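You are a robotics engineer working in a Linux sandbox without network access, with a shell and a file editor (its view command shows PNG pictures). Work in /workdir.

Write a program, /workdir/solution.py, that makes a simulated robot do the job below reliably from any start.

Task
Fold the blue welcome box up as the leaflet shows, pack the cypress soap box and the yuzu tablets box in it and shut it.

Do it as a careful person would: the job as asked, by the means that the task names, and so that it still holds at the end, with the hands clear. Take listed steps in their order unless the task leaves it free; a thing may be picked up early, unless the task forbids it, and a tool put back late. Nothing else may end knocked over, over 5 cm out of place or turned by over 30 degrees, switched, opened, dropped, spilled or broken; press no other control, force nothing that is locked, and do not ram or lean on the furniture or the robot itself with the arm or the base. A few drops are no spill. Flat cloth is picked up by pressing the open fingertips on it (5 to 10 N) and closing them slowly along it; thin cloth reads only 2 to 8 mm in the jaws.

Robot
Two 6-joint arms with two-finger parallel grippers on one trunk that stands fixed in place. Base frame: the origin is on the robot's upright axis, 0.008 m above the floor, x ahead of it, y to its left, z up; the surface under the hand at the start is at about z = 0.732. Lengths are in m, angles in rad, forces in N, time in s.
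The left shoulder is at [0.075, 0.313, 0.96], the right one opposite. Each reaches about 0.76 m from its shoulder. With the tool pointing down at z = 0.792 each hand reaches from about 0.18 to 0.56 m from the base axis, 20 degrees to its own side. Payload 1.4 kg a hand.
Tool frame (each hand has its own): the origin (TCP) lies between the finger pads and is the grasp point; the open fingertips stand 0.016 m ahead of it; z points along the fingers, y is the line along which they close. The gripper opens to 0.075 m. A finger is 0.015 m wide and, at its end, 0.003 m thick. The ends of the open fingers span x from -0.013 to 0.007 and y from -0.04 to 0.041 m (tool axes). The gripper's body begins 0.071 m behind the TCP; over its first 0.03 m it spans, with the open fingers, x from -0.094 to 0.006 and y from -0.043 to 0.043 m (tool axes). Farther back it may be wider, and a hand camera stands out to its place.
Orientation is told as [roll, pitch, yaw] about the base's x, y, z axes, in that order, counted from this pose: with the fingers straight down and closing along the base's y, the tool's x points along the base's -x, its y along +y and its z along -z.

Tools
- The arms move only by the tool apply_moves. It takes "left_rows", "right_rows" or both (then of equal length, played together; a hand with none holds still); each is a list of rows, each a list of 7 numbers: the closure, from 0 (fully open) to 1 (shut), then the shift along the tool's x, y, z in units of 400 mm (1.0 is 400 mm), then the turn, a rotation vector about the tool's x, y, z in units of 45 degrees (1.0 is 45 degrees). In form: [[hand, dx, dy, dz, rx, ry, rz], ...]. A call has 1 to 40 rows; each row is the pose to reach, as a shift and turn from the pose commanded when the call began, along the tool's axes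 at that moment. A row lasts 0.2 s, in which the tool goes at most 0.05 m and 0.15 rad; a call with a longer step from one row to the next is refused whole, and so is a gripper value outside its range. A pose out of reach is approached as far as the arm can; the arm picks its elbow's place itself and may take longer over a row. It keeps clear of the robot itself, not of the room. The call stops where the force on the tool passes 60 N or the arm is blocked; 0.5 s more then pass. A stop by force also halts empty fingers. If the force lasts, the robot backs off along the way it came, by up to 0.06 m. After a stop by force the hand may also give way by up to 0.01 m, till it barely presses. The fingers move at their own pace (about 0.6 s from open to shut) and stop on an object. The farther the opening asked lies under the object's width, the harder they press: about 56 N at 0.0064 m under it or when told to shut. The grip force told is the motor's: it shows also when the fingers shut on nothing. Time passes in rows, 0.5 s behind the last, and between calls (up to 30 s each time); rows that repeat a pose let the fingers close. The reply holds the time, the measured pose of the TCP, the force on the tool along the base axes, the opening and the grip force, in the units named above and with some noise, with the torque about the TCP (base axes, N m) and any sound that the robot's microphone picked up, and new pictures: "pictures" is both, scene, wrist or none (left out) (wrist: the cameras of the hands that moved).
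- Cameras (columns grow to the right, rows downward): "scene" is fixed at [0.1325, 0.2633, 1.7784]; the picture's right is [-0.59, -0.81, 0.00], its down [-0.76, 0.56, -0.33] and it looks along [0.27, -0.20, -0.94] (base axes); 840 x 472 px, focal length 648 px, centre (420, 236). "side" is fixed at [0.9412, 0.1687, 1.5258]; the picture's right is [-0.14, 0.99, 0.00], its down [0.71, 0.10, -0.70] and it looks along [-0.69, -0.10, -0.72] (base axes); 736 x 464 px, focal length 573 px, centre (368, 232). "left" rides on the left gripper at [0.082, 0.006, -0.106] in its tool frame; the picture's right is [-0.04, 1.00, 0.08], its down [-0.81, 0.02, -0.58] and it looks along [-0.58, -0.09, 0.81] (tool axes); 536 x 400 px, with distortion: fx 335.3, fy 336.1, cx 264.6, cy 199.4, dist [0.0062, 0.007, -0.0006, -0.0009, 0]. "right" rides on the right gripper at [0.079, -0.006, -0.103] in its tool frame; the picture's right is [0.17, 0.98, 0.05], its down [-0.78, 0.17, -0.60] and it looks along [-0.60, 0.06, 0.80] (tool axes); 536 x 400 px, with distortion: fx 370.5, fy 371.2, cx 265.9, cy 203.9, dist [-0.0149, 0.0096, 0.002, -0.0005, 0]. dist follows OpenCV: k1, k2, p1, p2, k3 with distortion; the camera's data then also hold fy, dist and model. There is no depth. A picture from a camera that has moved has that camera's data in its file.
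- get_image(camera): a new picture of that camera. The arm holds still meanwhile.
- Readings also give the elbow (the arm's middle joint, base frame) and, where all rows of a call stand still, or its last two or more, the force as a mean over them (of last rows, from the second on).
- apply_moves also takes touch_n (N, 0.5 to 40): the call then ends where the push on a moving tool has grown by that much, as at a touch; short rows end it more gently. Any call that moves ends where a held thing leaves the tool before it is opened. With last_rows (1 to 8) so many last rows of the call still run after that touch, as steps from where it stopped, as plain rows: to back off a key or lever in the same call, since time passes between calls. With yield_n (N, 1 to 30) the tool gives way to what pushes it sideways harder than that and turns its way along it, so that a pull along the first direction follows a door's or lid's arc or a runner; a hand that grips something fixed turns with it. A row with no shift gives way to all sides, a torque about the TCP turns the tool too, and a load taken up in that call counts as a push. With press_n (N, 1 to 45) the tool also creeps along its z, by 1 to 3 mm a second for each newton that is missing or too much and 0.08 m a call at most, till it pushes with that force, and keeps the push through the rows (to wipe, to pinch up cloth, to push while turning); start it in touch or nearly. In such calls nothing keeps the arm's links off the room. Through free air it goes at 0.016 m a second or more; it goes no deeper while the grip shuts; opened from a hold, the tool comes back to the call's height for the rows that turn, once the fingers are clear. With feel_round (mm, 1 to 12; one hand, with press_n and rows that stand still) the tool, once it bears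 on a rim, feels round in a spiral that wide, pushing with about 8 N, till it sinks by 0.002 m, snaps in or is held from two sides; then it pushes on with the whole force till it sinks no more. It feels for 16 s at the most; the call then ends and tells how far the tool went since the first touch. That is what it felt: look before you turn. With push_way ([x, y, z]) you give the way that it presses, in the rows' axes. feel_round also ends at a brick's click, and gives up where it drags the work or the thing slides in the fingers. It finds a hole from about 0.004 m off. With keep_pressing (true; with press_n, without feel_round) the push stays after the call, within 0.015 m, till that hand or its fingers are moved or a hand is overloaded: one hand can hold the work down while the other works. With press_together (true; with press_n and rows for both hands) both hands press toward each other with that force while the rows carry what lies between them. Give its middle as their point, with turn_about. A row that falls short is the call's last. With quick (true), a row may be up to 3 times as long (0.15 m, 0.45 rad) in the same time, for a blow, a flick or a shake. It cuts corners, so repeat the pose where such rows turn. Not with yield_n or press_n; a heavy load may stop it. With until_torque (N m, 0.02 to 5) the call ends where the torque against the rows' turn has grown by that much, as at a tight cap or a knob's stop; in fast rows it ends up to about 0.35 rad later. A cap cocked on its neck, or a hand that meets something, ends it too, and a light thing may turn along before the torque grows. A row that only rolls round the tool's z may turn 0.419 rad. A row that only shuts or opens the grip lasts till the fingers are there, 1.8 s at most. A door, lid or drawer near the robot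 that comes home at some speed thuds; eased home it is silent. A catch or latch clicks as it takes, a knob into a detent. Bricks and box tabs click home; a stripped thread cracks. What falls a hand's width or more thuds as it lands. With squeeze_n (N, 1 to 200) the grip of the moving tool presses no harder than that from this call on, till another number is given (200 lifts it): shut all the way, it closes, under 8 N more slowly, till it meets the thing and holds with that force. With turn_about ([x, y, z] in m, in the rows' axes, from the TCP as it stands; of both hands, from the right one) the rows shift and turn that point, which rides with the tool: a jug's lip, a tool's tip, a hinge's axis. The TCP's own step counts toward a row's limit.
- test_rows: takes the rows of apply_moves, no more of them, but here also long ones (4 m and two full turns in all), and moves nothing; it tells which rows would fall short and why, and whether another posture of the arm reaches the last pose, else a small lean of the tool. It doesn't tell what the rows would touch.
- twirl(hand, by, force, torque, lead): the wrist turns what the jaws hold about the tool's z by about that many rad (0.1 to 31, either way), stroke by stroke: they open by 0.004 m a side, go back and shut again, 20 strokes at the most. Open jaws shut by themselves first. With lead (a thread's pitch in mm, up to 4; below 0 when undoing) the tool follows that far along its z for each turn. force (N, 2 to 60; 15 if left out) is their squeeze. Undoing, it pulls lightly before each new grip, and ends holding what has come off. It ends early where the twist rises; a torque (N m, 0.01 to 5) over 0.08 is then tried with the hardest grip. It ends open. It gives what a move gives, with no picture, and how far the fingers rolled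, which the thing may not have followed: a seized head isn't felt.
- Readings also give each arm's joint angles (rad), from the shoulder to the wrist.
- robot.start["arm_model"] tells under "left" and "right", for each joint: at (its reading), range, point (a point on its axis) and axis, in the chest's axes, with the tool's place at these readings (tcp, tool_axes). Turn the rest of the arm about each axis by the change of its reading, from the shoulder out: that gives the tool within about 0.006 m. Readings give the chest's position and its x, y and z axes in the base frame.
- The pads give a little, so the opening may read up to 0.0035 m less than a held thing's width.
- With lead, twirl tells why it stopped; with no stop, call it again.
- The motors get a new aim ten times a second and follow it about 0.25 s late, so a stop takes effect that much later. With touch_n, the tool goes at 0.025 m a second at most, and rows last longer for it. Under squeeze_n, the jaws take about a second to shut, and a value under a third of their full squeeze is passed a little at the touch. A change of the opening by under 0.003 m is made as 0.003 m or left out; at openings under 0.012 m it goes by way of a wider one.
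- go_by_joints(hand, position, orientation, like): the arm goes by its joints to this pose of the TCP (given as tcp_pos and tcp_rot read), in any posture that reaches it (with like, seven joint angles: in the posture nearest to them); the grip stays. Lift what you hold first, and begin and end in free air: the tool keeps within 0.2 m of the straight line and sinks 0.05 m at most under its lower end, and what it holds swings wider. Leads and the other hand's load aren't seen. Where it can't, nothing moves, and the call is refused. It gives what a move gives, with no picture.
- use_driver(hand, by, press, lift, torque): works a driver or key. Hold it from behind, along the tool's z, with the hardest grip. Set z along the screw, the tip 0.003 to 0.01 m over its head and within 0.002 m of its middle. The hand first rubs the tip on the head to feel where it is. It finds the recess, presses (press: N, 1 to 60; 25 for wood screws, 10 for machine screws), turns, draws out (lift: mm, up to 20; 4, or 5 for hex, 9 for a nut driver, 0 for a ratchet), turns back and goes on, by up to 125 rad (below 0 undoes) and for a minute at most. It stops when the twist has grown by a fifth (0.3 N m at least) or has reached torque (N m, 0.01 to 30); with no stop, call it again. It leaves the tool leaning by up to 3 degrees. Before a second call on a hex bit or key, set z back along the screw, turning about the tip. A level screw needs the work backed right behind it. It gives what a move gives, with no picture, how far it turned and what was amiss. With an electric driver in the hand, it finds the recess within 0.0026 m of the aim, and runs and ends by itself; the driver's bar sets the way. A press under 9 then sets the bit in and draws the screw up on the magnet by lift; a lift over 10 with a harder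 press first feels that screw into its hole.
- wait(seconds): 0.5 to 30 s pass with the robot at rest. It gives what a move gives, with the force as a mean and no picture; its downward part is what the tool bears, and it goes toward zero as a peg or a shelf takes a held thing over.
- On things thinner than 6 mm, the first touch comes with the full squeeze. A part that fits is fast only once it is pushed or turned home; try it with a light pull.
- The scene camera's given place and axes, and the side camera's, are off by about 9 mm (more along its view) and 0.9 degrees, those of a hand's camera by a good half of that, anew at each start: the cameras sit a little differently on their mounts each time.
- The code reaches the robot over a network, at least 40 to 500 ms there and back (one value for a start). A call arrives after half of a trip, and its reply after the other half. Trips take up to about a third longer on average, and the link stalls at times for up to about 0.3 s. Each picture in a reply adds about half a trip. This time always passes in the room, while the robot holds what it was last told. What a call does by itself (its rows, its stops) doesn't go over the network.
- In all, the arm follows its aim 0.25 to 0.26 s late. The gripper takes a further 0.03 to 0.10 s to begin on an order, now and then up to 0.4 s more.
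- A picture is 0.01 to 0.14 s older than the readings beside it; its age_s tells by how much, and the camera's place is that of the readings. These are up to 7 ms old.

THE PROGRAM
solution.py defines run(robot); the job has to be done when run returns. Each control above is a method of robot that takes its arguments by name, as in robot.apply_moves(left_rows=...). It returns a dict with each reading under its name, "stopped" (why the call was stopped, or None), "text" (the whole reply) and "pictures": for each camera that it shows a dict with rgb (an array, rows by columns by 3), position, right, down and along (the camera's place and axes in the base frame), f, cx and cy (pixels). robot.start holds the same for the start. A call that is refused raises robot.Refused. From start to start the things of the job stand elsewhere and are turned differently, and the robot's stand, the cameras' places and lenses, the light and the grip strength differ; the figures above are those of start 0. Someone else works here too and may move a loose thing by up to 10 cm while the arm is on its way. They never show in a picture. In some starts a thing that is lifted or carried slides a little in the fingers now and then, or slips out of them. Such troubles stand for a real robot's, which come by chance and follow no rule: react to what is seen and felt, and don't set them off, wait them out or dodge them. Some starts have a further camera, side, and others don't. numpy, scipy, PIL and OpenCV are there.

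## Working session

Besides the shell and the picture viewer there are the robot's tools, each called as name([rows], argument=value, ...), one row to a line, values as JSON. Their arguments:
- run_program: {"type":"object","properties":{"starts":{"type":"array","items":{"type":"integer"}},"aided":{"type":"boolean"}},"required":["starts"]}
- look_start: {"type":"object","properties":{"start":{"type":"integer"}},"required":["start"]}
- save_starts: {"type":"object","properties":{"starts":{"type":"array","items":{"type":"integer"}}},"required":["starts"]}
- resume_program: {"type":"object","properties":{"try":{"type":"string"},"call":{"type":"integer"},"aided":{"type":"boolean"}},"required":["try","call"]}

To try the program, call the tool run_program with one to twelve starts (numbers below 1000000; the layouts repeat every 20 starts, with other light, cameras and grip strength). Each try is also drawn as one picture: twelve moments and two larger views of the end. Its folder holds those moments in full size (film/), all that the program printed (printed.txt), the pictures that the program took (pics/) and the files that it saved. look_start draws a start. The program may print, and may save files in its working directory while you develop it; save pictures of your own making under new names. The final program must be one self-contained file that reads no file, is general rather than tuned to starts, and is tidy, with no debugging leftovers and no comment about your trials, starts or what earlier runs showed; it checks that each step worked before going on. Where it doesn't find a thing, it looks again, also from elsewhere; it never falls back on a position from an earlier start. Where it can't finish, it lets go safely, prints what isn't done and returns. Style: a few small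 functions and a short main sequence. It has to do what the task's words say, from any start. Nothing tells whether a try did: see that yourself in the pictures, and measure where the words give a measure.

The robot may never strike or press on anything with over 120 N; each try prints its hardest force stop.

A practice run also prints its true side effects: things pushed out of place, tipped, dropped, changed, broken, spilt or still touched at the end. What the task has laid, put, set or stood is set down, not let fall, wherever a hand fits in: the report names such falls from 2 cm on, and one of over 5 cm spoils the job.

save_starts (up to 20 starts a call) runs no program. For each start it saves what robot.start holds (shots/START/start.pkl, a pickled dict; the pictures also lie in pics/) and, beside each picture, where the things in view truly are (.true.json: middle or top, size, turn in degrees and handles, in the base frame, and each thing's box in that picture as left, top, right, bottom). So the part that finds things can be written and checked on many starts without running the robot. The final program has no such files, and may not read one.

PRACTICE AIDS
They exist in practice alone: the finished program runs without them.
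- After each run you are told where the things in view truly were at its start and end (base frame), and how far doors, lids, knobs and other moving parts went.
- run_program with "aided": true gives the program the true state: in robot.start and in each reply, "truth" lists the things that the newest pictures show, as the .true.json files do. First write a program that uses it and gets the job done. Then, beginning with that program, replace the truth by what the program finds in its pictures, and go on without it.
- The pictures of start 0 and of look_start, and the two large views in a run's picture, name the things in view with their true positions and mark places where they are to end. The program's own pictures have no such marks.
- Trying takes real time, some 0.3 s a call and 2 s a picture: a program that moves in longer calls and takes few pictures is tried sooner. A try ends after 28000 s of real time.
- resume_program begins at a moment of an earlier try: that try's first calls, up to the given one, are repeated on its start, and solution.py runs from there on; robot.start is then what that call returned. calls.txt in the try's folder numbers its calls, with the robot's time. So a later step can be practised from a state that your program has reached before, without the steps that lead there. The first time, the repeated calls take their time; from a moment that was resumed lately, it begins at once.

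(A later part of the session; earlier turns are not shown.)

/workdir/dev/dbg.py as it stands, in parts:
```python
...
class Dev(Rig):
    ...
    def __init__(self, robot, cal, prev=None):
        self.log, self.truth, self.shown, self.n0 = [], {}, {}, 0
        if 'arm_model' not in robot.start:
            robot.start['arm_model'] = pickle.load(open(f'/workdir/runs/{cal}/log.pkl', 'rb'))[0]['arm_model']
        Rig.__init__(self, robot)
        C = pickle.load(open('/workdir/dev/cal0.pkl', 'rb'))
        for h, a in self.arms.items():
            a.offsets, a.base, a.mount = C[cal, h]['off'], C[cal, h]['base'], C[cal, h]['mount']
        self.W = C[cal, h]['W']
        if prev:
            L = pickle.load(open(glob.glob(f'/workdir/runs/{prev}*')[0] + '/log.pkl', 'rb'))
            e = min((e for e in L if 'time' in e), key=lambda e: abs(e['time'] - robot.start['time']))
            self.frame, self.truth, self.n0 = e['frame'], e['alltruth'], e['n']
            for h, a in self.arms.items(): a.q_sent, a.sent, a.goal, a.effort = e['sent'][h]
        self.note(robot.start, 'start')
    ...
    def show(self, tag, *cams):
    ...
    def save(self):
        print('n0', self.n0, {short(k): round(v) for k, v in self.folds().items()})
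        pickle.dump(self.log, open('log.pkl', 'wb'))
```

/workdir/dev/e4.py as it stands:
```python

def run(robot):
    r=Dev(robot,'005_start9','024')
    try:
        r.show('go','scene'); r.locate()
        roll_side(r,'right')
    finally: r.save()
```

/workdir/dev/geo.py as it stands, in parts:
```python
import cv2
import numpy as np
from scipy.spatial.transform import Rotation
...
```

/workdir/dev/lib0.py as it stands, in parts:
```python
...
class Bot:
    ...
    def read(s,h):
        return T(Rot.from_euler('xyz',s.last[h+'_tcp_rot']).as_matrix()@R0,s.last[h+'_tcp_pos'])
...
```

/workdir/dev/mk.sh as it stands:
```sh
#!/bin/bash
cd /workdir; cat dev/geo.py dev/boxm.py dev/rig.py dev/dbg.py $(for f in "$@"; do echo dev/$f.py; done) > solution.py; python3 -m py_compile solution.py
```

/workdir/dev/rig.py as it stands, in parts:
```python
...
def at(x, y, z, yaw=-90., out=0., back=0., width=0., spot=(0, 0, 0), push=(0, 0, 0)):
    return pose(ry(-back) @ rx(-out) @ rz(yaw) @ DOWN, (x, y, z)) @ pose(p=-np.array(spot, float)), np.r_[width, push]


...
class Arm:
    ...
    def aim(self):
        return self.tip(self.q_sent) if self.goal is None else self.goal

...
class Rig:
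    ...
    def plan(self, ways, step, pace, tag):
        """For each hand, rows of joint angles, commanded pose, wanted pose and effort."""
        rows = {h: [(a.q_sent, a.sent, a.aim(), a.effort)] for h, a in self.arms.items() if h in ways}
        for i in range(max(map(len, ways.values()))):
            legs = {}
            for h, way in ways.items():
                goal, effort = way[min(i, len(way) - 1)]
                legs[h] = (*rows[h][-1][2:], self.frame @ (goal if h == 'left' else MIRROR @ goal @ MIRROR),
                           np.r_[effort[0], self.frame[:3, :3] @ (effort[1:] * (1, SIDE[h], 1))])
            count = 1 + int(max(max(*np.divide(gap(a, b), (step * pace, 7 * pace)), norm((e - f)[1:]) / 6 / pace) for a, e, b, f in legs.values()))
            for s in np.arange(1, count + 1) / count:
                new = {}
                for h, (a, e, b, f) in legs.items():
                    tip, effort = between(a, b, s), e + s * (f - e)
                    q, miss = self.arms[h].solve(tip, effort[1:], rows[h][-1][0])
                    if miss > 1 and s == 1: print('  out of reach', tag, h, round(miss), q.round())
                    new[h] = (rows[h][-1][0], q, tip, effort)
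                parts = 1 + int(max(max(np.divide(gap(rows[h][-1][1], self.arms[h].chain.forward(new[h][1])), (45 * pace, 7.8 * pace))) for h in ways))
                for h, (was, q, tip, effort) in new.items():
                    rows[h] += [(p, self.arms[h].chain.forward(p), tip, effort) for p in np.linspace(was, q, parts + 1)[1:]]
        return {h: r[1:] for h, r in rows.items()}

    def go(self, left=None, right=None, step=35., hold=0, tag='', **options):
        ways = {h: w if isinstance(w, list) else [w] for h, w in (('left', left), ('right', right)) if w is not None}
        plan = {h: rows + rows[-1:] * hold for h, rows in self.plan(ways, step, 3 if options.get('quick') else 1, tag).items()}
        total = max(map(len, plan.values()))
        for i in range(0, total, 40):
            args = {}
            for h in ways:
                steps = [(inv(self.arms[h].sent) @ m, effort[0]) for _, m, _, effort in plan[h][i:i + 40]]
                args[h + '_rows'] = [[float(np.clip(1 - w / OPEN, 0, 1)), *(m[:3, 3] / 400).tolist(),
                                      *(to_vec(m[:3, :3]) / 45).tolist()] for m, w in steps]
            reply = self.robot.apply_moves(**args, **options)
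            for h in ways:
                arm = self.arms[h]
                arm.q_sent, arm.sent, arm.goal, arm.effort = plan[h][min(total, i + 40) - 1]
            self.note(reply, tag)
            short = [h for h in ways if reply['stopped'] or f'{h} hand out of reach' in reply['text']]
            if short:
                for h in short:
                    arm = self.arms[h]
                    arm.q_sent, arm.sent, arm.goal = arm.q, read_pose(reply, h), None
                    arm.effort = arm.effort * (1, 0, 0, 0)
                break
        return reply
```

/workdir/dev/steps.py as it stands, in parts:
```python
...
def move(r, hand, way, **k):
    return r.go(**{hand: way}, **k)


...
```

View /workdir/start0/pics/000_scene.png

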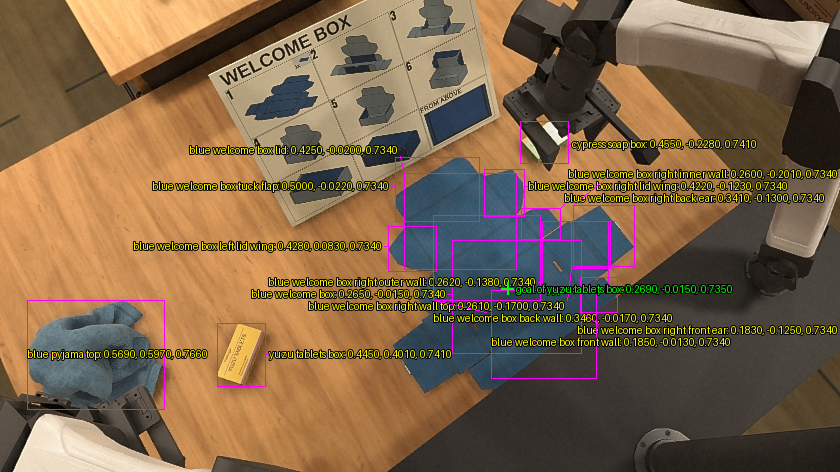

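```bash
cd /workdir && python3 - <<'E'
import re
s=open('dev/dbg.py').read()
s=s.replace("""            L = pickle.load(open(glob.glob(f'/workdir/runs/{prev}*')[0] + '/log.pkl', 'rb'))
            e = min((e for e in L if 'time' in e), key=lambda e: abs(e['time'] - robot.start['time']))
""","""            L = pickle.load(open(glob.glob(f'/workdir/runs/{prev}*')[0] + '/log.pkl', 'rb'))
            e = min((e for e in L if 'time' in e), key=lambda e: abs(e['time'] - robot.start['time']))
            assert abs(e['time'] - robot.start['time']) < .5, (e['time'], robot.start['time'])
""")
open('dev/dbg.py','w').write(s)
E
sed -i "s/'024'/'026'/" dev/e4.py && dev/mk.sh steps e4 && cat dev/chk.py dev/view.py | head -150
```

```text
__name__='x'
exec(open('/workdir/dev/view.py').read()); exec(open('/workdir/dev/steps.py').read())
S0=pickle.load(open('/workdir/runs/017_start9/log.pkl','rb'))[0]
def cloud(x):
    h=ConvexHull(x); E={tuple(sorted((t[i],t[(i+1)%3]))) for t in h.simplices for i in range(3)}
    return np.vstack([np.linspace(x[a],x[b],int(norm(x[a]-x[b])/2)+2) for a,b in E]),h.equations
def dist(a,b):
    return min((p[0]@q[1][:,:3].T+q[1][:,3]).max(1).min() for p,q in((a,b),(b,a)))
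PN=['tip']+['fing']*4+['tip']+['fing']*4+['plate','neck','brk','cam','j5','l4','fore']
def check(way,folds,x=365,lim=5,name='',pic=None):
    a=Arm(S0,'left'); a.base=pose(p=(-x,0,-740)); m,e=way
    q,miss=a.solve(m,np.zeros(3),a.solve(at(0,150,100)[0],np.zeros(3),a.q)[0]); H=arm_parts(a,q,e[0]); B=box_parts(np.eye(4),folds); C=[cloud(h) for h in H]; o=[]
    for k,b in B.items():
        cb=cloud(b); d=[dist(c,cb) if norm(h.mean(0)-b.mean(0))<230 else 99 for h,c in zip(H,C)]
        if min(d)<lim: o.append(f'{short(k)}/{PN[np.argmin(d)]} {min(d):.0f}')
    z=[h[:,2].min() for h in H[10:]]; c=carry(m,(-44,0,-94))+(x,0,740); bd=np.hypot(c[0]-145,max(0,c[2]-880))
    print(name,' '.join(o),f'| low {PN[10+np.argmin(z)]} {min(z):.0f}' if min(z)<25 else '',f'| beam {bd:.0f}' if bd<90 else '',f'| MISS {miss:.0f} q {ints(q)}' if miss>.5 else f'| q {ints(q)}' if np.minimum(q-a.chain.range[:,0],a.chain.range[:,1]-q).min()<6 else '')
    if pic is not None: pic.append([(h,(120,230,150)) for h in H]+[(b,(255,210,120) if 'ear' in k or 'wing' in k or k=='tuck' else (255,150,90)) for k,b in B.items()])
def sheet(P,vs='os',**k):
    cv2.imwrite('/workdir/v/m.png',np.vstack([np.hstack([draw(p,*VIEWS[v],**k) for p in P]) for v in vs]))
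import sys,glob
for f in('geo','boxm','rig','dbg'): exec(open(f'/workdir/dev/{f}.py').read())
from scipy.spatial import ConvexHull
def boxp(x,y,z): return np.array([(a,b,c) for a in x for b in y for c in z],float)
def cyl(a,b,r):
    a,b=np.array(a,float),np.array(b,float); d=(b-a)/norm(b-a); u=np.cross(d,[.3,.5,.81]); u/=norm(u); v=np.cross(d,u)
    return np.array([e+r*(u*np.cos(t)+v*np.sin(t)) for e in(a,b) for t in np.arange(10)*np.pi/5])
def hand_parts(w):
    P=[]
    for s in(1,-1):
        sec=[(0,-5,1.7),(26,-31,6),(45,-50,14.5),(54,-62,18.5),(66,-90,23.7),(82,-90,23.7)]
        for a,b in zip(sec,sec[1:]): P.append(np.vstack([boxp((x,6.5),(s*w/2,s*(w/2+t)),(-h,)) for h,x,t in(a,b)]))
    return P+[boxp((-94,6),(-41,41),(-84,-104)),cyl((-44,0,-104),(-44,0,-215),29),boxp((-20,90),(-4,4),(-131,-139)),boxp((75,105),(-18,18),(-118,-150))]
def arm_parts(arm,q,w):
    tip=arm.tip(q); _,p,ax=arm.chain.joints(q+arm.offsets); p=carry(arm.base,p); a=arm.base[:3,:3]@ax[4]; c=carry(tip,(-44,0,-186)); a=a*np.sign(a@(p[4]-c))
    return [carry(tip,x) for x in hand_parts(w)]+[cyl(c+30*a,c+92*a,31),cyl(c,p[3],28),cyl(p[3],p[2],28)]
def box_parts(B,folds):
    M=panel_poses(folds)
    return {k:carry(B@pose(p=(0,0,1.5))@M[k],np.vstack([v[3]+[0,0,1.5],v[3]-[0,0,1.5]])) for k,v in PANELS.items()}
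def draw(parts,az,el,size=(400,330),sc=.95,ctr=(10,0,85),text=''):
    R=(rz(az)@ry(el)); d,r,u=R[:,0],-R[:,1],R[:,2]; W,H=size
    im=np.full((H,W,3),235,np.uint8); zb=np.full((H,W),1e9)
    for pts,col in parts:
        q=np.stack([(pts-ctr)@r*sc+W/2,H/2-(pts-ctr)@u*sc,(pts-ctr)@d],1); h=ConvexHull(q)
        for tri,eq in zip(h.simplices,h.equations):
            if eq[2]>-1e-3: continue
            t=q[tri,:2]; x0,y0=np.maximum(t.min(0).astype(int),0); x1,y1=np.minimum(t.max(0).astype(int)+2,(W,H))
            if x1<=x0 or y1<=y0: continue
            m=np.zeros((y1-y0,x1-x0),np.uint8); cv2.fillConvexPoly(m,np.round((t-(x0,y0))*16).astype(np.int32),1,shift=4)
            X,Y=np.meshgrid(np.arange(x0,x1),np.arange(y0,y1)); z=np.clip(-(eq[0]*X+eq[1]*Y+eq[3])/eq[2],q[tri,2].min(),q[tri,2].max()); m=(m>0)&(z<zb[y0:y1,x0:x1])
            zb[y0:y1,x0:x1][m]=z[m]; im[y0:y1,x0:x1][m]=np.array(col)*(.62+.38*(eq[:3]@[-.4,-.6,-.69]))
    e=np.abs(cv2.Laplacian(np.minimum(zb,2000),cv2.CV_64F))>8; im[e]=im[e]*.55
    cv2.putText(im,text,(3,14),0,.45,(0,0,200),1); return im
def scene(arms,qs,ws,B,folds,F=np.eye(4)):
    P=[(carry(inv(F),x),(120,230,150) if h=='left' else (140,170,255)) for h in HANDS for x in arm_parts(arms[h],qs[h],ws[h])]
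    for k,x in box_parts(B,folds).items(): P.append((carry(inv(F),x),(255,210,120) if 'ear' in k or 'wing' in k or k=='tuck' else (255,150,90)))
    return P
VIEWS={'o':(35,30),'p':(-35,30),'f':(0,1),'s':(90,1),'t':(0,89),'l':(-90,1),'b':(150,30)}
if __name__=='__main__':
    run=sorted(glob.glob(f'/workdir/runs/{sys.argv[1]}*'))[0]; L=pickle.load(open(run+'/log.pkl','rb')); vs=sys.argv[3] if len(sys.argv)>3 else 'os'
    sc=float(sys.argv[4]) if len(sys.argv)>4 else .95; ctr=eval(sys.argv[5]) if len(sys.argv)>5 else (10,0,85)
    O=[]
    for i in map(int,sys.argv[2].split(',')):
        e=L[i]; arms={h:Arm(L[0],h) for h in HANDS}
        for h in HANDS: arms[h].offsets,arms[h].base=e['cal'][h][:2]
        P=scene(arms,e['qs'],e['ws'],e['tbox'],e['tfolds'],e['frame'])
        O+=[draw(P,*VIEWS[v],sc=sc,ctr=ctr,text=f"{i} {e['tag']}") for v in vs]
    n=3 if len(vs)==3 else 4
    while len(O)%n and len(O)>n: O.append(O[0]*0)
    cv2.imwrite('/workdir/v/m.png',np.vstack([np.hstack(O[i:i+n]) for i in range(0,len(O),n)]))
```

resume_program(try="026_start9", call=73, aided=true)

```text
start 9: the program ran to its end; ended at 203 s after 16 calls; force stops 0; side effects: welcome box right inner is still touched; welcome box left side is still touched; picture: runs/028_start9/film.png
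truly, at the start (base frame, m): blue welcome box middle [0.345, 0.054, 0.749], turned -93.0 degrees; cypress soap box middle [0.515, -0.247, 0.757], turned 140.0 degrees; blue welcome box inside top [0.349, 0.054, 0.751], turned -93.0 degrees; yuzu tablets box middle [0.573, 0.34, 0.756], turned 129.0 degrees; blue welcome box left inner wall middle [0.356, 0.24, 0.749], turned to -0.0 degrees (shut 90.0, open 0.0); blue welcome box right inner wall middle [0.334, -0.132, 0.749], turned to -0.0 degrees (shut 90.0, open 0.0); blue welcome box left wall top middle [0.354, 0.208, 0.749], turned to -0.0 degrees (shut 90.0, open 0.0); blue welcome box right wall top middle [0.336, -0.101, 0.749], turned to -0.0 degrees (shut 90.0, open 0.0); blue welcome box left front ear middle [0.273, 0.171, 0.749], turned to -0.0 degrees (shut 90.0, open 0.0); blue welcome box left outer wall middle [0.352, 0.176, 0.749], turned to -0.0 degrees (shut 90.0, open 0.0); blue welcome box right outer wall middle [0.338, -0.068, 0.749], turned to -0.0 degrees (shut 90.0, open 0.0); blue welcome box right front ear middle [0.26, -0.054, 0.749], turned to -0.0 degrees (shut 90.0, open 0.0); blue welcome box right back ear middle [0.418, -0.063, 0.749], turned to 0.0 degrees (shut 90.0, open 0.0); blue welcome box left back ear middle [0.431, 0.161, 0.749], turned to 0.0 degrees (shut 90.0, open 0.0)
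truly, at the end (base frame, m): blue welcome box middle [0.414, 0.002, 0.749], turned -92.0 degrees; cypress soap box middle [0.515, -0.247, 0.757], turned 140.0 degrees; blue welcome box inside top [0.418, 0.002, 0.751], turned -92.0 degrees; yuzu tablets box middle [0.573, 0.34, 0.756], turned 129.0 degrees; blue welcome box right front ear middle [0.372, -0.087, 0.782], turned to 89.1 degrees (shut 90.0, open 0.0); blue welcome box left wall top middle [0.418, 0.157, 0.749], turned to 0.4 degrees (shut 90.0, open 0.0); blue welcome box left outer wall middle [0.417, 0.125, 0.749], turned to -0.0 degrees (shut 90.0, open 0.0); blue welcome box right inner wall middle [0.412, -0.07, 0.793], turned to 119.7 degrees (shut 90.0, open 0.0); blue welcome box right outer wall middle [0.411, -0.092, 0.778], turned to 89.1 degrees (shut 90.0, open 0.0); blue welcome box right wall top middle [0.411, -0.091, 0.811], turned to 16.8 degrees (shut 90.0, open 0.0); blue welcome box left inner wall middle [0.419, 0.188, 0.749], turned to 0.1 degrees (shut 90.0, open 0.0); blue welcome box left front ear middle [0.377, 0.096, 0.782], turned to 83.3 degrees (shut 90.0, open 0.0); blue welcome box left back ear middle [0.458, 0.093, 0.783], turned to 85.0 degrees (shut 90.0, open 0.0); blue welcome box right back ear middle [0.453, -0.089, 0.783], turned to 89.1 degrees (shut 90.0, open 0.0); blue welcome box front wall middle [0.353, 0.004, 0.776], turned to 71.2 degrees (shut 90.0, open 0.0); blue welcome box back wall middle [0.477, 0.0, 0.776], turned to 66.8 degrees (shut 90.0, open 0.0)
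truly, parts that move: blue welcome box left inner wall turns from 90 (shut) to 0 (open) degrees: -0 at the start, -0 to 0.1 on the way, 0.1 at the end; blue welcome box right inner wall turns from 90 (shut) to 0 (open) degrees: -0 at the start, -0 to 125.5 on the way, 119.7 at the end; blue welcome box left wall top turns from 90 (shut) to 0 (open) degrees: -0 at the start, -0 to 0.4 on the way, 0.4 at the end; blue welcome box right wall top turns from 90 (shut) to 0 (open) degrees: -0 at the start, -0.4 to 23.5 on the way, 16.8 at the end; blue welcome box left front ear turns from 90 (shut) to 0 (open) degrees: -0 at the start, -0 to 83.3 on the way, 83.3 at the end; blue welcome box left outer wall turns from 90 (shut) to 0 (open) degrees: -0 at the start, -0 to 1.3 on the way, -0 at the end; blue welcome box right outer wall turns from 90 (shut) to 0 (open) degrees: -0 at the start, -0.1 to 90.6 on the way, 89.1 at the end; blue welcome box right front ear turns from 90 (shut) to 0 (open) degrees: -0 at the start, -0 to 90.8 on the way, 89.1 at the end
#1 go: front=71 back=68 lfe=83 lbe=85 lw=64 rfe=82 rbe=84 | box 2,0,0,-1,0| l -5,130,0 e-5,5,-7 r 3,134,82 e-2,-1,-2
#4 shut:  | box 0,-2,0,0,0| r -40,188,-3 e-4,3,-4 w57
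#5 tilt: ri=34 | box 0,-2,0,0,0| r -37,182,13 e-1,1,-5 w53
#6 off: ri=13 | box 0,-2,0,0,0| r -38,186,107 e-2,-1,-3
#7 at:  || r -24,225,7 e0,1,4
#8 70: rt=13 ri=55 || r -24,180,48 e-1,3,0
#9 again: rt=1 ri=24 || r -20,223,3 e3,1,0
#10 0,90: ro=4 rt=12 ri=73 || r -23,159,43 e1,2,-1
#11 45,90: ro=43 rt=10 ri=87 | box 0,0,2,0,1| r -23,133,73 e0,4,-2
#12 90,90: rfe=91 rbe=91 ro=91 || r -25,95,65 e-2,5,-2
#13 90,130: ri=123 || r -24,83,42 e0,6,0
  ! 14 90,160 stopped in row 3 (right hand): the held thing left the tool; the commanded pose is now the measured one
#14 90,160: rt=24 || r -24,84,43 e0,0,0
#15 pinch: ri=126 || r -23,86,41 e1,-4,16 w20
#16 open: rfe=89 rt=17 ri=120 || r -21,85,29 e3,-5,3
n0 73 {'front': 71, 'back': 67, 'lid': 1, 'tuck': -1, 'lfe': 83, 'lbe': 85, 'lo': 0, 'lt': 0, 'li': 0, 'lw': 64, 'rfe': 89, 'rbe': 89, 'ro': 89, 'rt': 17, 'ri': 120, 'rw': 0}
```

```bash
cd /workdir && python3 dev/view.py 028 11,12,13,15 fo 1.6 "(0,-90,50)"
```

```text
(no output)
```

View /workdir/v/m.png

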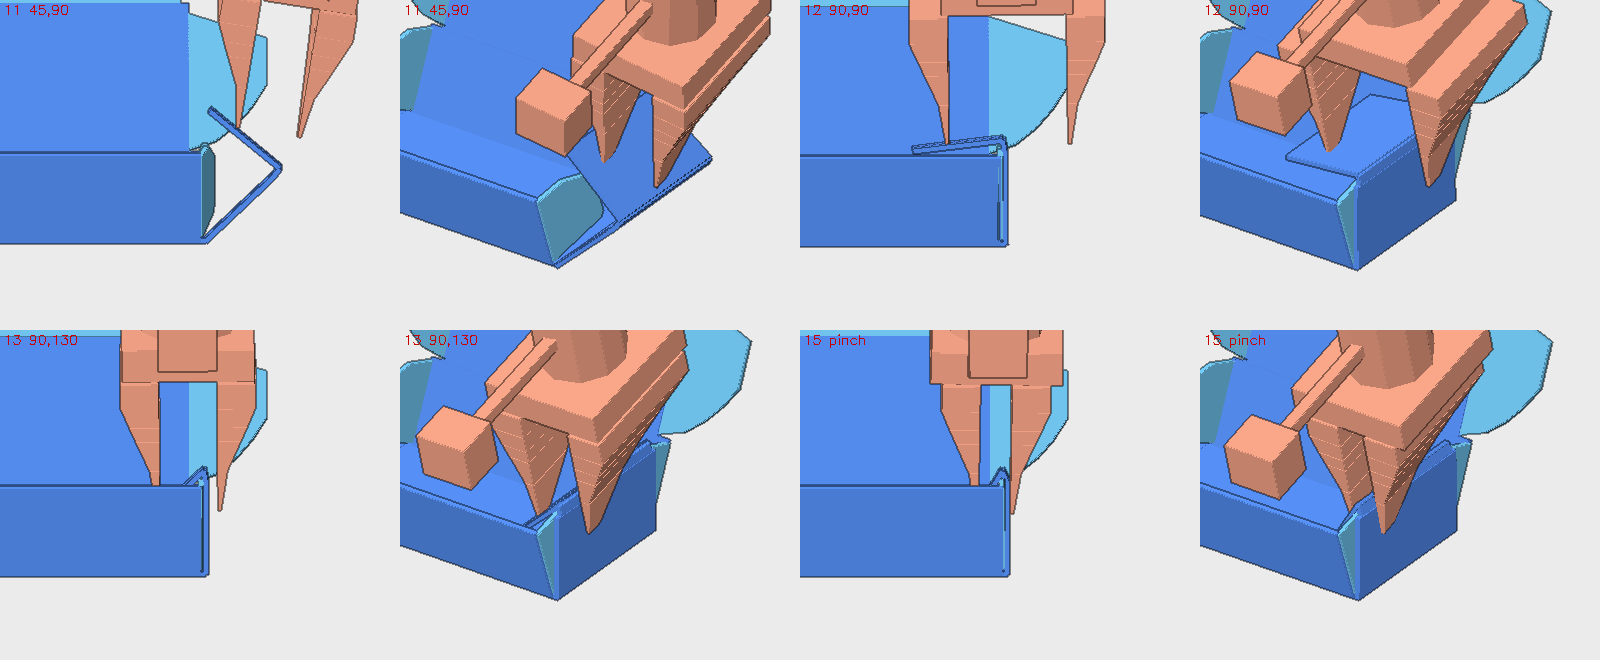

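```bash
cd /workdir && cat dev/mont.py dev/crop.py; python3 dev/mont.py 028 right 12 17 2 700; ls runs/028_start9 runs/028_start9/film; tail -20 runs/028_start9/calls.txt | cut -c1-200
```

```text
import sys,pickle,numpy as np,cv2
# usage: mont.py run [cams] [from] [to] [cols] [scale]
run=sys.argv[1]; cams=sys.argv[2].split(',') if len(sys.argv)>2 else ['left','right','scene','side']
a=int(sys.argv[3]) if len(sys.argv)>3 else 0; b=int(sys.argv[4]) if len(sys.argv)>4 else 999
cols=int(sys.argv[5]) if len(sys.argv)>5 else 4; w=int(sys.argv[6]) if len(sys.argv)>6 else 480
import glob
run=glob.glob(f'/workdir/runs/{run}_*')[0]
L=pickle.load(open(run+'/log.pkl','rb')); I=[]
for i,e in enumerate(L):
    for c,p in e['pictures'].items():
        if c in cams and i>0:
            im=p['rgb'][:,:,::-1].copy(); h=w*3//4
            s=min(w/im.shape[1],h/im.shape[0]); im=cv2.resize(im,None,fx=s,fy=s,interpolation=cv2.INTER_AREA if s<1 else cv2.INTER_CUBIC)
            im=(255*(im/255.)**0.7).astype(np.uint8)
            o=np.zeros((h,w,3),np.uint8); o[:im.shape[0],:im.shape[1]]=im[:h,:w]
            cv2.putText(o,f'{len(I)}:{i} {c} {e["tag"]}',(3,16),0,.5,(0,255,255),1); I.append(o)
print(len(I)); I=I[a:b]
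while len(I)%cols: I.append(I[0]*0)
cv2.imwrite('/workdir/v/m.png',np.vstack([np.hstack(I[i:i+cols]) for i in range(0,len(I),cols)]))
import sys,glob,pickle,cv2,numpy as np
# crop.py RUN i,j,.. x0,y0,x1,y1 scale cols
L=pickle.load(open(sorted(glob.glob(f'/workdir/runs/{sys.argv[1]}*'))[0]+'/log.pkl','rb')); x0,y0,x1,y1=eval(sys.argv[3]); s=float(sys.argv[4]); n=int(sys.argv[5]); O=[]
for i in eval(sys.argv[2]+','):
    for c,p in L[i]['pictures'].items():
        o=np.zeros((y1-y0,x1-x0,3),np.uint8); a=p['rgb'][y0:y1,x0:x1,::-1]; o[:a.shape[0],:a.shape[1]]=255*(a/255.)**.65
        o=cv2.resize(o,None,fx=s,fy=s,interpolation=cv2.INTER_CUBIC); cv2.putText(o,f"{i} {L[i]['tag']}",(3,14),0,.5,(0,0,255),1); O.append(o)
while len(O)%n: O.append(O[0]*0)
cv2.imwrite('/workdir/v/m.png',np.vstack([np.hstack(O[i:i+n]) for i in range(0,len(O),n)]))
4
runs/028_start9:
calls.txt
film
film.png
log.pkl
pics
printed.txt
solution.py

runs/028_start9/film:
00_170s.png
01_170s.png
02_172s.png
03_172s.png
04_172s.png
05_183s.png
06_183s.png
07_193s.png
08_193s.png
09_193s.png
10_203s.png
11_203s.png
70 166.1 s apply_moves
71 168.0 s apply_moves
72 169.8 s apply_moves
73 171.8 s apply_moves
74 172.0 s get_image
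75 176.1 s apply_moves
76 178.5 s apply_moves
77 179.9 s apply_moves
78 183.2 s apply_moves
79 186.2 s apply_moves
80 188.1 s apply_moves
81 189.9 s apply_moves
82 191.1 s apply_moves
83 192.9 s apply_moves
84 194.2 s apply_moves
85 195.4 s apply_moves
86 196.9 s apply_moves
87 198.7 s apply_moves
88 201.2 s apply_moves
89 202.7 s apply_movesTraceback (most recent call last):
  File "/workdir/dev/mont.py", line 19, in <module>
    cv2.imwrite('/workdir/v/m.png',np.vstack([np.hstack(I[i:i+cols]) for i in range(0,len(I),cols)]))
                                   ~~~~~~~~~^^^^^^^^^^^^^^^^^^^^^^^^^^^^^^^^^^^^^^^^^^^^^^^^^^^^^^^^
    return _nx.concatenate(arrs, 0, dtype=dtype, casting=casting)
           ~~~~~~~~~~~~~~~^^^^^^^^^^^^^^^^^^^^^^^^^^^^^^^^^^^^^^^
ValueError: need at least one array to concatenate
```

View /workdir/v/m.png

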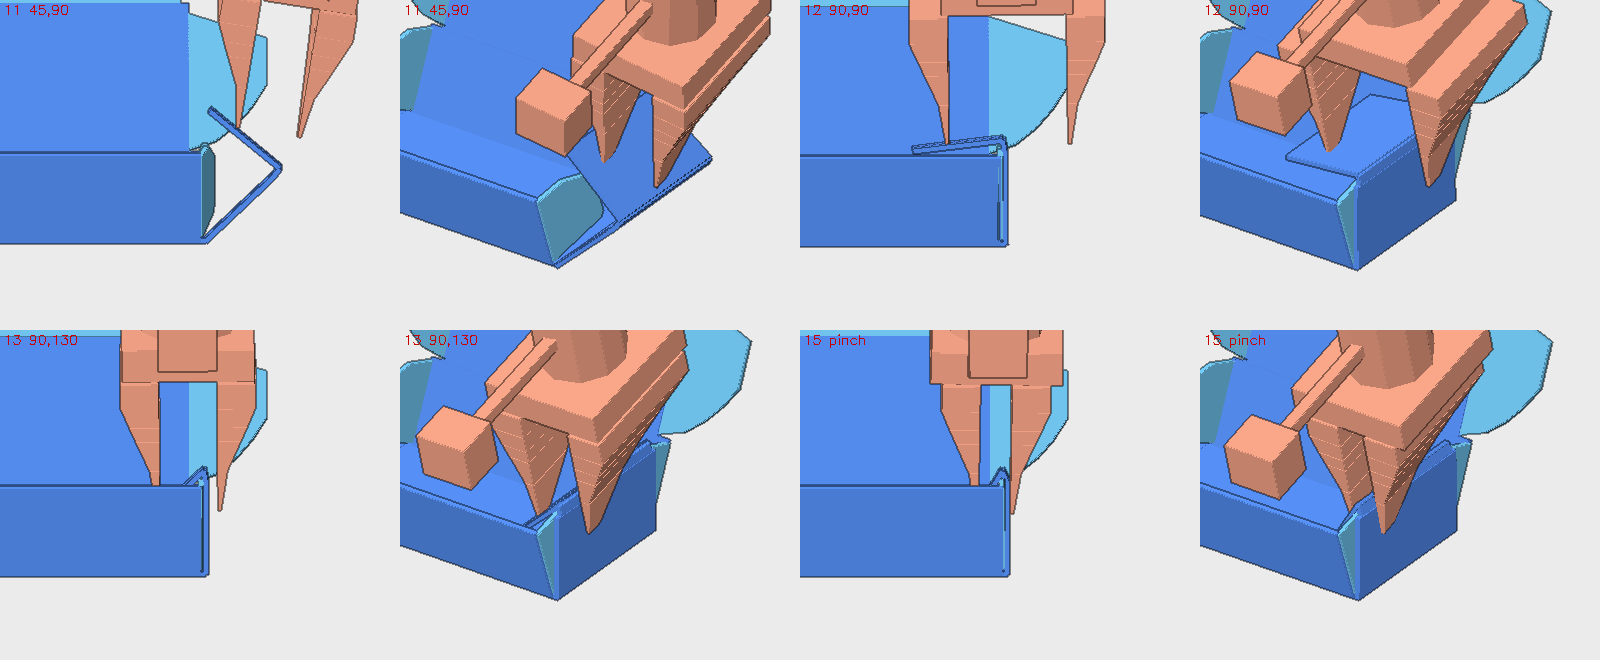

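```bash
cd /workdir && python3 dev/mont.py 028 right 0 4 2 600
```

```text
4
```

View /workdir/v/m.png

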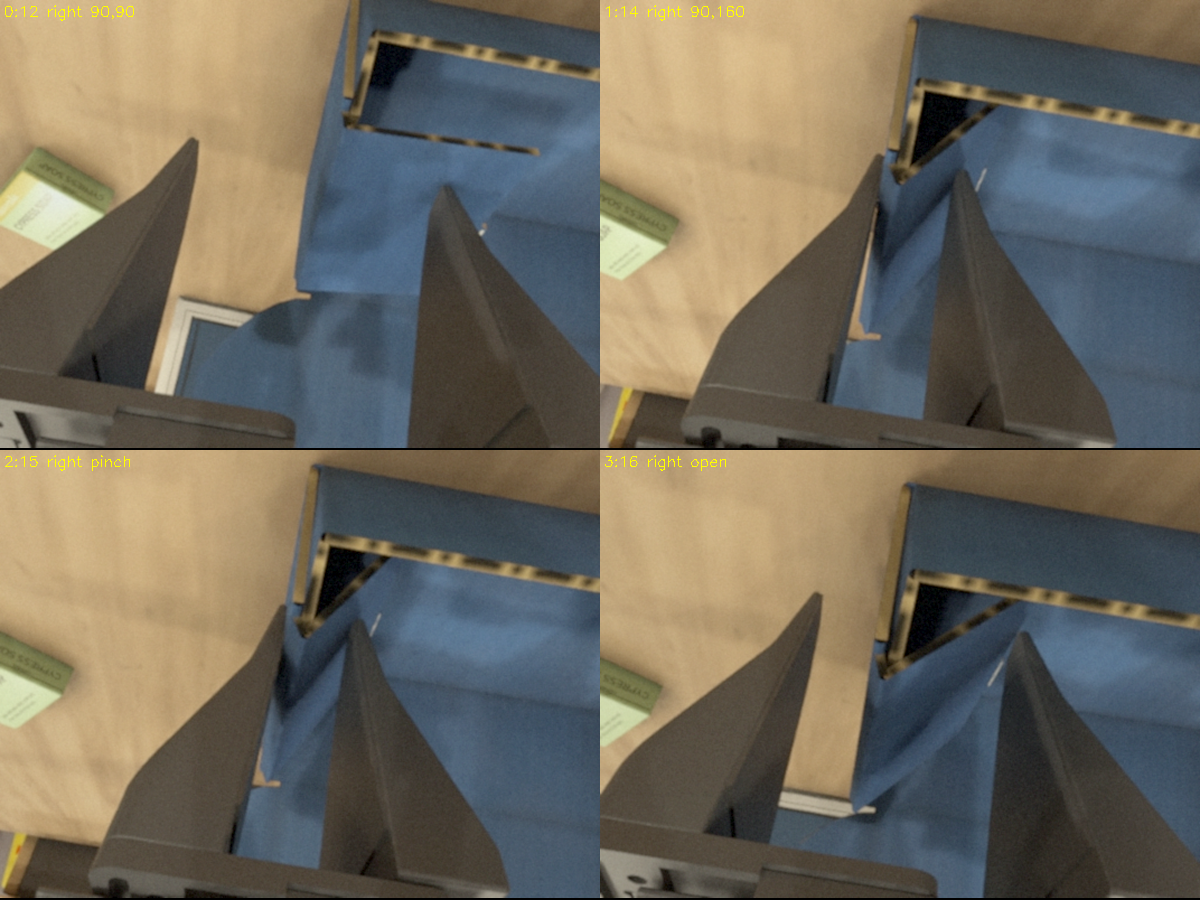

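```bash
cd /workdir && cat > dev/e4.py <<'E'

def run(robot):
    r=Dev(robot,'005_start9','028')
    try:
        hand='right'
        def p(y,z,w): return at(-30,y,z,yaw=0,back=15,width=w,spot=(6.5,0,0))
        move(r,hand,[p(83,24,30),p(85,20,20)],hold=6,squeeze_n=10,tag='a',pictures='wrist')
        for s in (10,20,35):
            move(r,hand,p(90,16,0),hold=8,squeeze_n=s,tag=f'sq{s}',pictures='wrist')
        move(r,hand,p(90,16,40),hold=4,squeeze_n=200,tag='open',pictures='wrist')
        r.show('end','scene')
    finally: r.save()
E
dev/mk.sh steps e4
```

```text
(no output)
```

resume_program(try="028_start9", call=89, aided=true)

```text
start 9: the program ran to its end; ended at 215 s after 6 calls; force stops 0; side effects: welcome box right side is still touched; welcome box right roll is still touched; welcome box right inner is still touched; welcome box left side is still touched; picture: runs/029_start9/film.png
truly, at the start (base frame, m): blue welcome box middle [0.345, 0.054, 0.749], turned -93.0 degrees; cypress soap box middle [0.515, -0.247, 0.757], turned 140.0 degrees; blue welcome box inside top [0.349, 0.054, 0.751], turned -93.0 degrees; yuzu tablets box middle [0.573, 0.34, 0.756], turned 129.0 degrees; blue welcome box left inner wall middle [0.356, 0.24, 0.749], turned to -0.0 degrees (shut 90.0, open 0.0); blue welcome box right inner wall middle [0.334, -0.132, 0.749], turned to -0.0 degrees (shut 90.0, open 0.0); blue welcome box left wall top middle [0.354, 0.208, 0.749], turned to -0.0 degrees (shut 90.0, open 0.0); blue welcome box right wall top middle [0.336, -0.101, 0.749], turned to -0.0 degrees (shut 90.0, open 0.0); blue welcome box left front ear middle [0.273, 0.171, 0.749], turned to -0.0 degrees (shut 90.0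, open 0.0); blue welcome box left outer wall middle [0.352, 0.176, 0.749], turned to -0.0 degrees (shut 90.0, open 0.0); blue welcome box right outer wall middle [0.338, -0.068, 0.749], turned to -0.0 degrees (shut 90.0, open 0.0); blue welcome box right front ear middle [0.26, -0.054, 0.749], turned to -0.0 degrees (shut 90.0, open 0.0); blue welcome box right back ear middle [0.418, -0.063, 0.749], turned to 0.0 degrees (shut 90.0, open 0.0); blue welcome box left back ear middle [0.431, 0.161, 0.749], turned to 0.0 degrees (shut 90.0, open 0.0)
truly, at the end (base frame, m): blue welcome box middle [0.413, -0.006, 0.752], turned -91.0 degrees; cypress soap box middle [0.515, -0.247, 0.757], turned 140.0 degrees; blue welcome box inside top [0.417, -0.006, 0.754], turned -91.0 degrees; yuzu tablets box middle [0.573, 0.34, 0.756], turned 129.0 degrees; blue welcome box left wall top middle [0.415, 0.149, 0.749], turned to 4.6 degrees (shut 90.0, open 0.0); blue welcome box right front ear middle [0.372, -0.097, 0.782], turned to 88.9 degrees (shut 90.0, open 0.0); blue welcome box left outer wall middle [0.415, 0.116, 0.752], turned to -8.4 degrees (shut 90.0, open 0.0); blue welcome box right inner wall middle [0.411, -0.079, 0.799], turned to 129.4 degrees (shut 90.0, open 0.0); blue welcome box right outer wall middle [0.411, -0.101, 0.778], turned to 88.6 degrees (shut 90.0, open 0.0); blue welcome box right wall top middle [0.411, -0.103, 0.811], turned to -4.1 degrees (shut 90.0, open 0.0); blue welcome box left inner wall middle [0.416, 0.18, 0.749], turned to 1.8 degrees (shut 90.0, open 0.0); blue welcome box left front ear middle [0.375, 0.086, 0.789], turned to 83.2 degrees (shut 90.0, open 0.0); blue welcome box right back ear middle [0.453, -0.098, 0.783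], turned to 88.8 degrees (shut 90.0, open 0.0); blue welcome box left back ear middle [0.456, 0.084, 0.79], turned to 84.9 degrees (shut 90.0, open 0.0); blue welcome box front wall middle [0.352, -0.006, 0.78], turned to 71.4 degrees (shut 90.0, open 0.0); blue welcome box back wall middle [0.476, -0.008, 0.779], turned to 66.8 degrees (shut 90.0, open 0.0)
truly, parts that move: blue welcome box left inner wall turns from 90 (shut) to 0 (open) degrees: -0 at the start, -0 to 1.8 on the way, 1.8 at the end; blue welcome box right inner wall turns from 90 (shut) to 0 (open) degrees: -0 at the start, -0 to 129.4 on the way, 129.4 at the end; blue welcome box left wall top turns from 90 (shut) to 0 (open) degrees: -0 at the start, -0 to 4.6 on the way, 4.6 at the end; blue welcome box right wall top turns from 90 (shut) to 0 (open) degrees: -0 at the start, -4.1 to 23.5 on the way, -4.1 at the end; blue welcome box left front ear turns from 90 (shut) to 0 (open) degrees: -0 at the start, -0 to 83.3 on the way, 83.2 at the end; blue welcome box left outer wall turns from 90 (shut) to 0 (open) degrees: -0 at the start, -8.4 to 1.3 on the way, -8.4 at the end; blue welcome box right outer wall turns from 90 (shut) to 0 (open) degrees: -0 at the start, -0.1 to 90.6 on the way, 88.6 at the end; blue welcome box right front ear turns from 90 (shut) to 0 (open) degrees: -0 at the start, -0 to 90.8 on the way, 88.9 at the end
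#1 a: front=71 back=67 lfe=83 lbe=85 lw=64 rfe=88 rbe=88 ro=86 rt=10 ri=115 | box -1,-7,1,1,0| r -21,80,22 e3,-5,1 w49
#2 sq10:  | box -1,-7,1,1,0| r -20,80,22 e3,-10,4 w49
#3 sq20: lo=-3 lt=2 rt=7 ri=118 | box -1,-7,1,1,1| r -21,81,22 e3,-9,4 w48
#4 sq35: lo=-7 lt=4 ro=88 rt=-1 ri=126 | box -1,-8,3,1,2| r -21,83,22 e3,-7,4 w47
#5 open: li=2 rt=-4 ri=129 | box -1,-9,3,1,2| r -21,83,22 e3,-7,4 w47
#6 end:  | box -1,-9,3,1,2| r -21,83,22 e3,-7,4 w47
n0 89 {'front': 71, 'back': 67, 'lid': 1, 'tuck': -1, 'lfe': 83, 'lbe': 85, 'lo': -8, 'lt': 5, 'li': 2, 'lw': 64, 'rfe': 89, 'rbe': 89, 'ro': 89, 'rt': -4, 'ri': 129, 'rw': 0}
```

```bash
cd /workdir && python3 - <<'E'
s=open('dev/rig.py').read()
s=s.replace("""        rows = {h: [(a.q_sent, a.sent, a.aim(), a.effort)] for h, a in self.arms.items() if h in ways}
""","""        rows = {h: [(a.q_sent, a.sent, a.aim(), a.effort)] for h, a in self.arms.items() if h in ways}
        self.legs = []
""")
s=s.replace("""                for h, (was, q, tip, effort) in new.items():
""","""                self.legs += [i] * parts
                for h, (was, q, tip, effort) in new.items():
""")
s=s.replace("""hold=0, tag='', **options):
        ways""","""hold=0, tag='', tries=5, **options):
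        ways""")
s=s.replace("""                    arm.effort = arm.effort * (1, 0, 0, 0)
                break
""","""                    arm.effort = arm.effort * (1, 0, 0, 0)
                if 'left the tool' in reply['text'] and tries:
                    row = i + int(re.search(r'in row (\\d+)', reply['text']).group(1))
                    leg = self.legs[min(row, len(self.legs)) - 1]
                    return Rig.go(self, **{h: w[min(leg, len(w) - 1):] for h, w in ways.items()}, step=step, hold=hold, tag=tag, tries=tries - 1, **options)
                break
""")
open('dev/rig.py','w').write(s)
s=open('dev/geo.py').read()
s=s.replace("import cv2\n","import re\n\nimport cv2\n",1)
open('dev/geo.py','w').write(s)
E
cat > dev/e4.py <<'E'

def run(robot):
    r=Dev(robot,'005_start9','028')
    try:
        hand='right'
        def p(z,w,f=0,y=96): return at(-30,y-w/2,z,yaw=0,back=15,width=w,spot=(6.5,0,0),push=(0,0,-f))
        move(r,hand,[p(35,26,4),p(25,26,6)],tag='a',pictures='wrist')
        move(r,hand,[p(12,22,6)],tag='b',pictures='wrist')
        for s in (10,20,35):
            m,e=p(10,9,4); e[0]=0
            move(r,hand,(m,e),hold=8,squeeze_n=s,tag=f'sq{s}',pictures='wrist')
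        move(r,hand,p(10,30,0,105),hold=4,squeeze_n=200,tag='open',pictures='wrist')
        r.show('end','scene')
    finally: r.save()
E
dev/mk.sh steps e4
```

```text
(no output)
```

resume_program(try="028_start9", call=86, aided=true)

```text
start 9: the program ran to its end; ended at 208 s after 7 calls; force stops 0; side effects: welcome box right side is still touched; welcome box right inner is still touched; welcome box left side is still touched; picture: runs/030_start9/film.png
truly, at the start (base frame, m): blue welcome box middle [0.345, 0.054, 0.749], turned -93.0 degrees; cypress soap box middle [0.515, -0.247, 0.757], turned 140.0 degrees; blue welcome box inside top [0.349, 0.054, 0.751], turned -93.0 degrees; yuzu tablets box middle [0.573, 0.34, 0.756], turned 129.0 degrees; blue welcome box left inner wall middle [0.356, 0.24, 0.749], turned to -0.0 degrees (shut 90.0, open 0.0); blue welcome box right inner wall middle [0.334, -0.132, 0.749], turned to -0.0 degrees (shut 90.0, open 0.0); blue welcome box left wall top middle [0.354, 0.208, 0.749], turned to -0.0 degrees (shut 90.0, open 0.0); blue welcome box right wall top middle [0.336, -0.101, 0.749], turned to -0.0 degrees (shut 90.0, open 0.0); blue welcome box left front ear middle [0.273, 0.171, 0.749], turned to -0.0 degrees (shut 90.0, open 0.0); blue welcome box left outer wall middle [0.352, 0.176, 0.749], turned to -0.0 degrees (shut 90.0, open 0.0); blue welcome box right outer wall middle [0.338, -0.068, 0.749], turned to -0.0 degrees (shut 90.0, open 0.0); blue welcome box right front ear middle [0.26, -0.054, 0.749], turned to -0.0 degrees (shut 90.0, open 0.0); blue welcome box right back ear middle [0.418, -0.063, 0.749], turned to 0.0 degrees (shut 90.0, open 0.0);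 blue welcome box left back ear middle [0.431, 0.161, 0.749], turned to 0.0 degrees (shut 90.0, open 0.0)
truly, at the end (base frame, m): blue welcome box middle [0.414, 0.003, 0.749], turned -92.0 degrees; cypress soap box middle [0.515, -0.247, 0.757], turned 140.0 degrees; blue welcome box inside top [0.418, 0.003, 0.751], turned -92.0 degrees; yuzu tablets box middle [0.573, 0.34, 0.756], turned 129.0 degrees; blue welcome box right front ear middle [0.373, -0.086, 0.782], turned to 89.5 degrees (shut 90.0, open 0.0); blue welcome box left wall top middle [0.418, 0.158, 0.749], turned to 0.4 degrees (shut 90.0, open 0.0); blue welcome box left outer wall middle [0.417, 0.125, 0.749], turned to -0.0 degrees (shut 90.0, open 0.0); blue welcome box right inner wall middle [0.412, -0.073, 0.789], turned to 120.5 degrees (shut 90.0, open 0.0); blue welcome box right outer wall middle [0.411, -0.091, 0.778], turned to 89.9 degrees (shut 90.0, open 0.0); blue welcome box right wall top middle [0.411, -0.089, 0.81], turned to 28.9 degrees (shut 90.0, open 0.0); blue welcome box left inner wall middle [0.419, 0.189, 0.749], turned to 0.1 degrees (shut 90.0, open 0.0); blue welcome box left front ear middle [0.378, 0.096, 0.782], turned to 83.3 degrees (shut 90.0, open 0.0); blue welcome box right back ear middle [0.453, -0.088, 0.783], turned to 89.6 degrees (shut 90.0, open 0.0); blue welcome box left back ear middle [0.458, 0.093, 0.783], turned to 85.0 degrees (shut 90.0, open 0.0); blue welcome box front wall middle [0.354, 0.004, 0.776], turned to 72.0 degrees (shut 90.0, open 0.0); blue welcome box back wall middle [0.477, 0.001, 0.776], turned to 66.8 degrees (shut 90.0, open 0.0)
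truly, parts that move: blue welcome box left inner wall turns from 90 (shut) to 0 (open) degrees: -0 at the start, -0 to 0.1 on the way, 0.1 at the end; blue welcome box right inner wall turns from 90 (shut) to 0 (open) degrees: -0 at the start, -0 to 125.1 on the way, 120.5 at the end; blue welcome box left wall top turns from 90 (shut) to 0 (open) degrees: -0 at the start, -0 to 0.4 on the way, 0.4 at the end; blue welcome box right wall top turns from 90 (shut) to 0 (open) degrees: -0 at the start, -0.4 to 33.6 on the way, 28.9 at the end; blue welcome box left front ear turns from 90 (shut) to 0 (open) degrees: -0 at the start, -0 to 83.3 on the way, 83.3 at the end; blue welcome box left outer wall turns from 90 (shut) to 0 (open) degrees: -0 at the start, -0 to 1.3 on the way, -0 at the end; blue welcome box right outer wall turns from 90 (shut) to 0 (open) degrees: -0 at the start, -0.1 to 90.6 on the way, 89.9 at the end; blue welcome box right front ear turns from 90 (shut) to 0 (open) degrees: -0 at the start, -0 to 90.8 on the way, 89.5 at the end
#1 a: front=71 back=67 lfe=83 lbe=85 lw=64 rfe=90 rbe=90 ro=90 rt=23 ri=125 || r -23,83,36 e0,0,9
#2 b: rt=26 || r -23,84,34 e0,-1,20
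#3 sq10: rt=29 ri=122 || r -23,85,34 e0,-7,22 w23
#4 sq20:  || r -23,85,33 e1,-7,22 w22
#5 sq35: rt=34 || r -23,86,33 e1,-5,21 w19
#6 open: rt=29 ri=120 || r -19,82,26 e4,-8,14
#7 end:  || r -19,82,26 e4,-8,14
n0 86 {'front': 72, 'back': 67, 'lid': 1, 'tuck': -1, 'lfe': 83, 'lbe': 85, 'lo': 0, 'lt': 0, 'li': 0, 'lw': 64, 'rfe': 90, 'rbe': 90, 'ro': 90, 'rt': 29, 'ri': 120, 'rw': 0}
```

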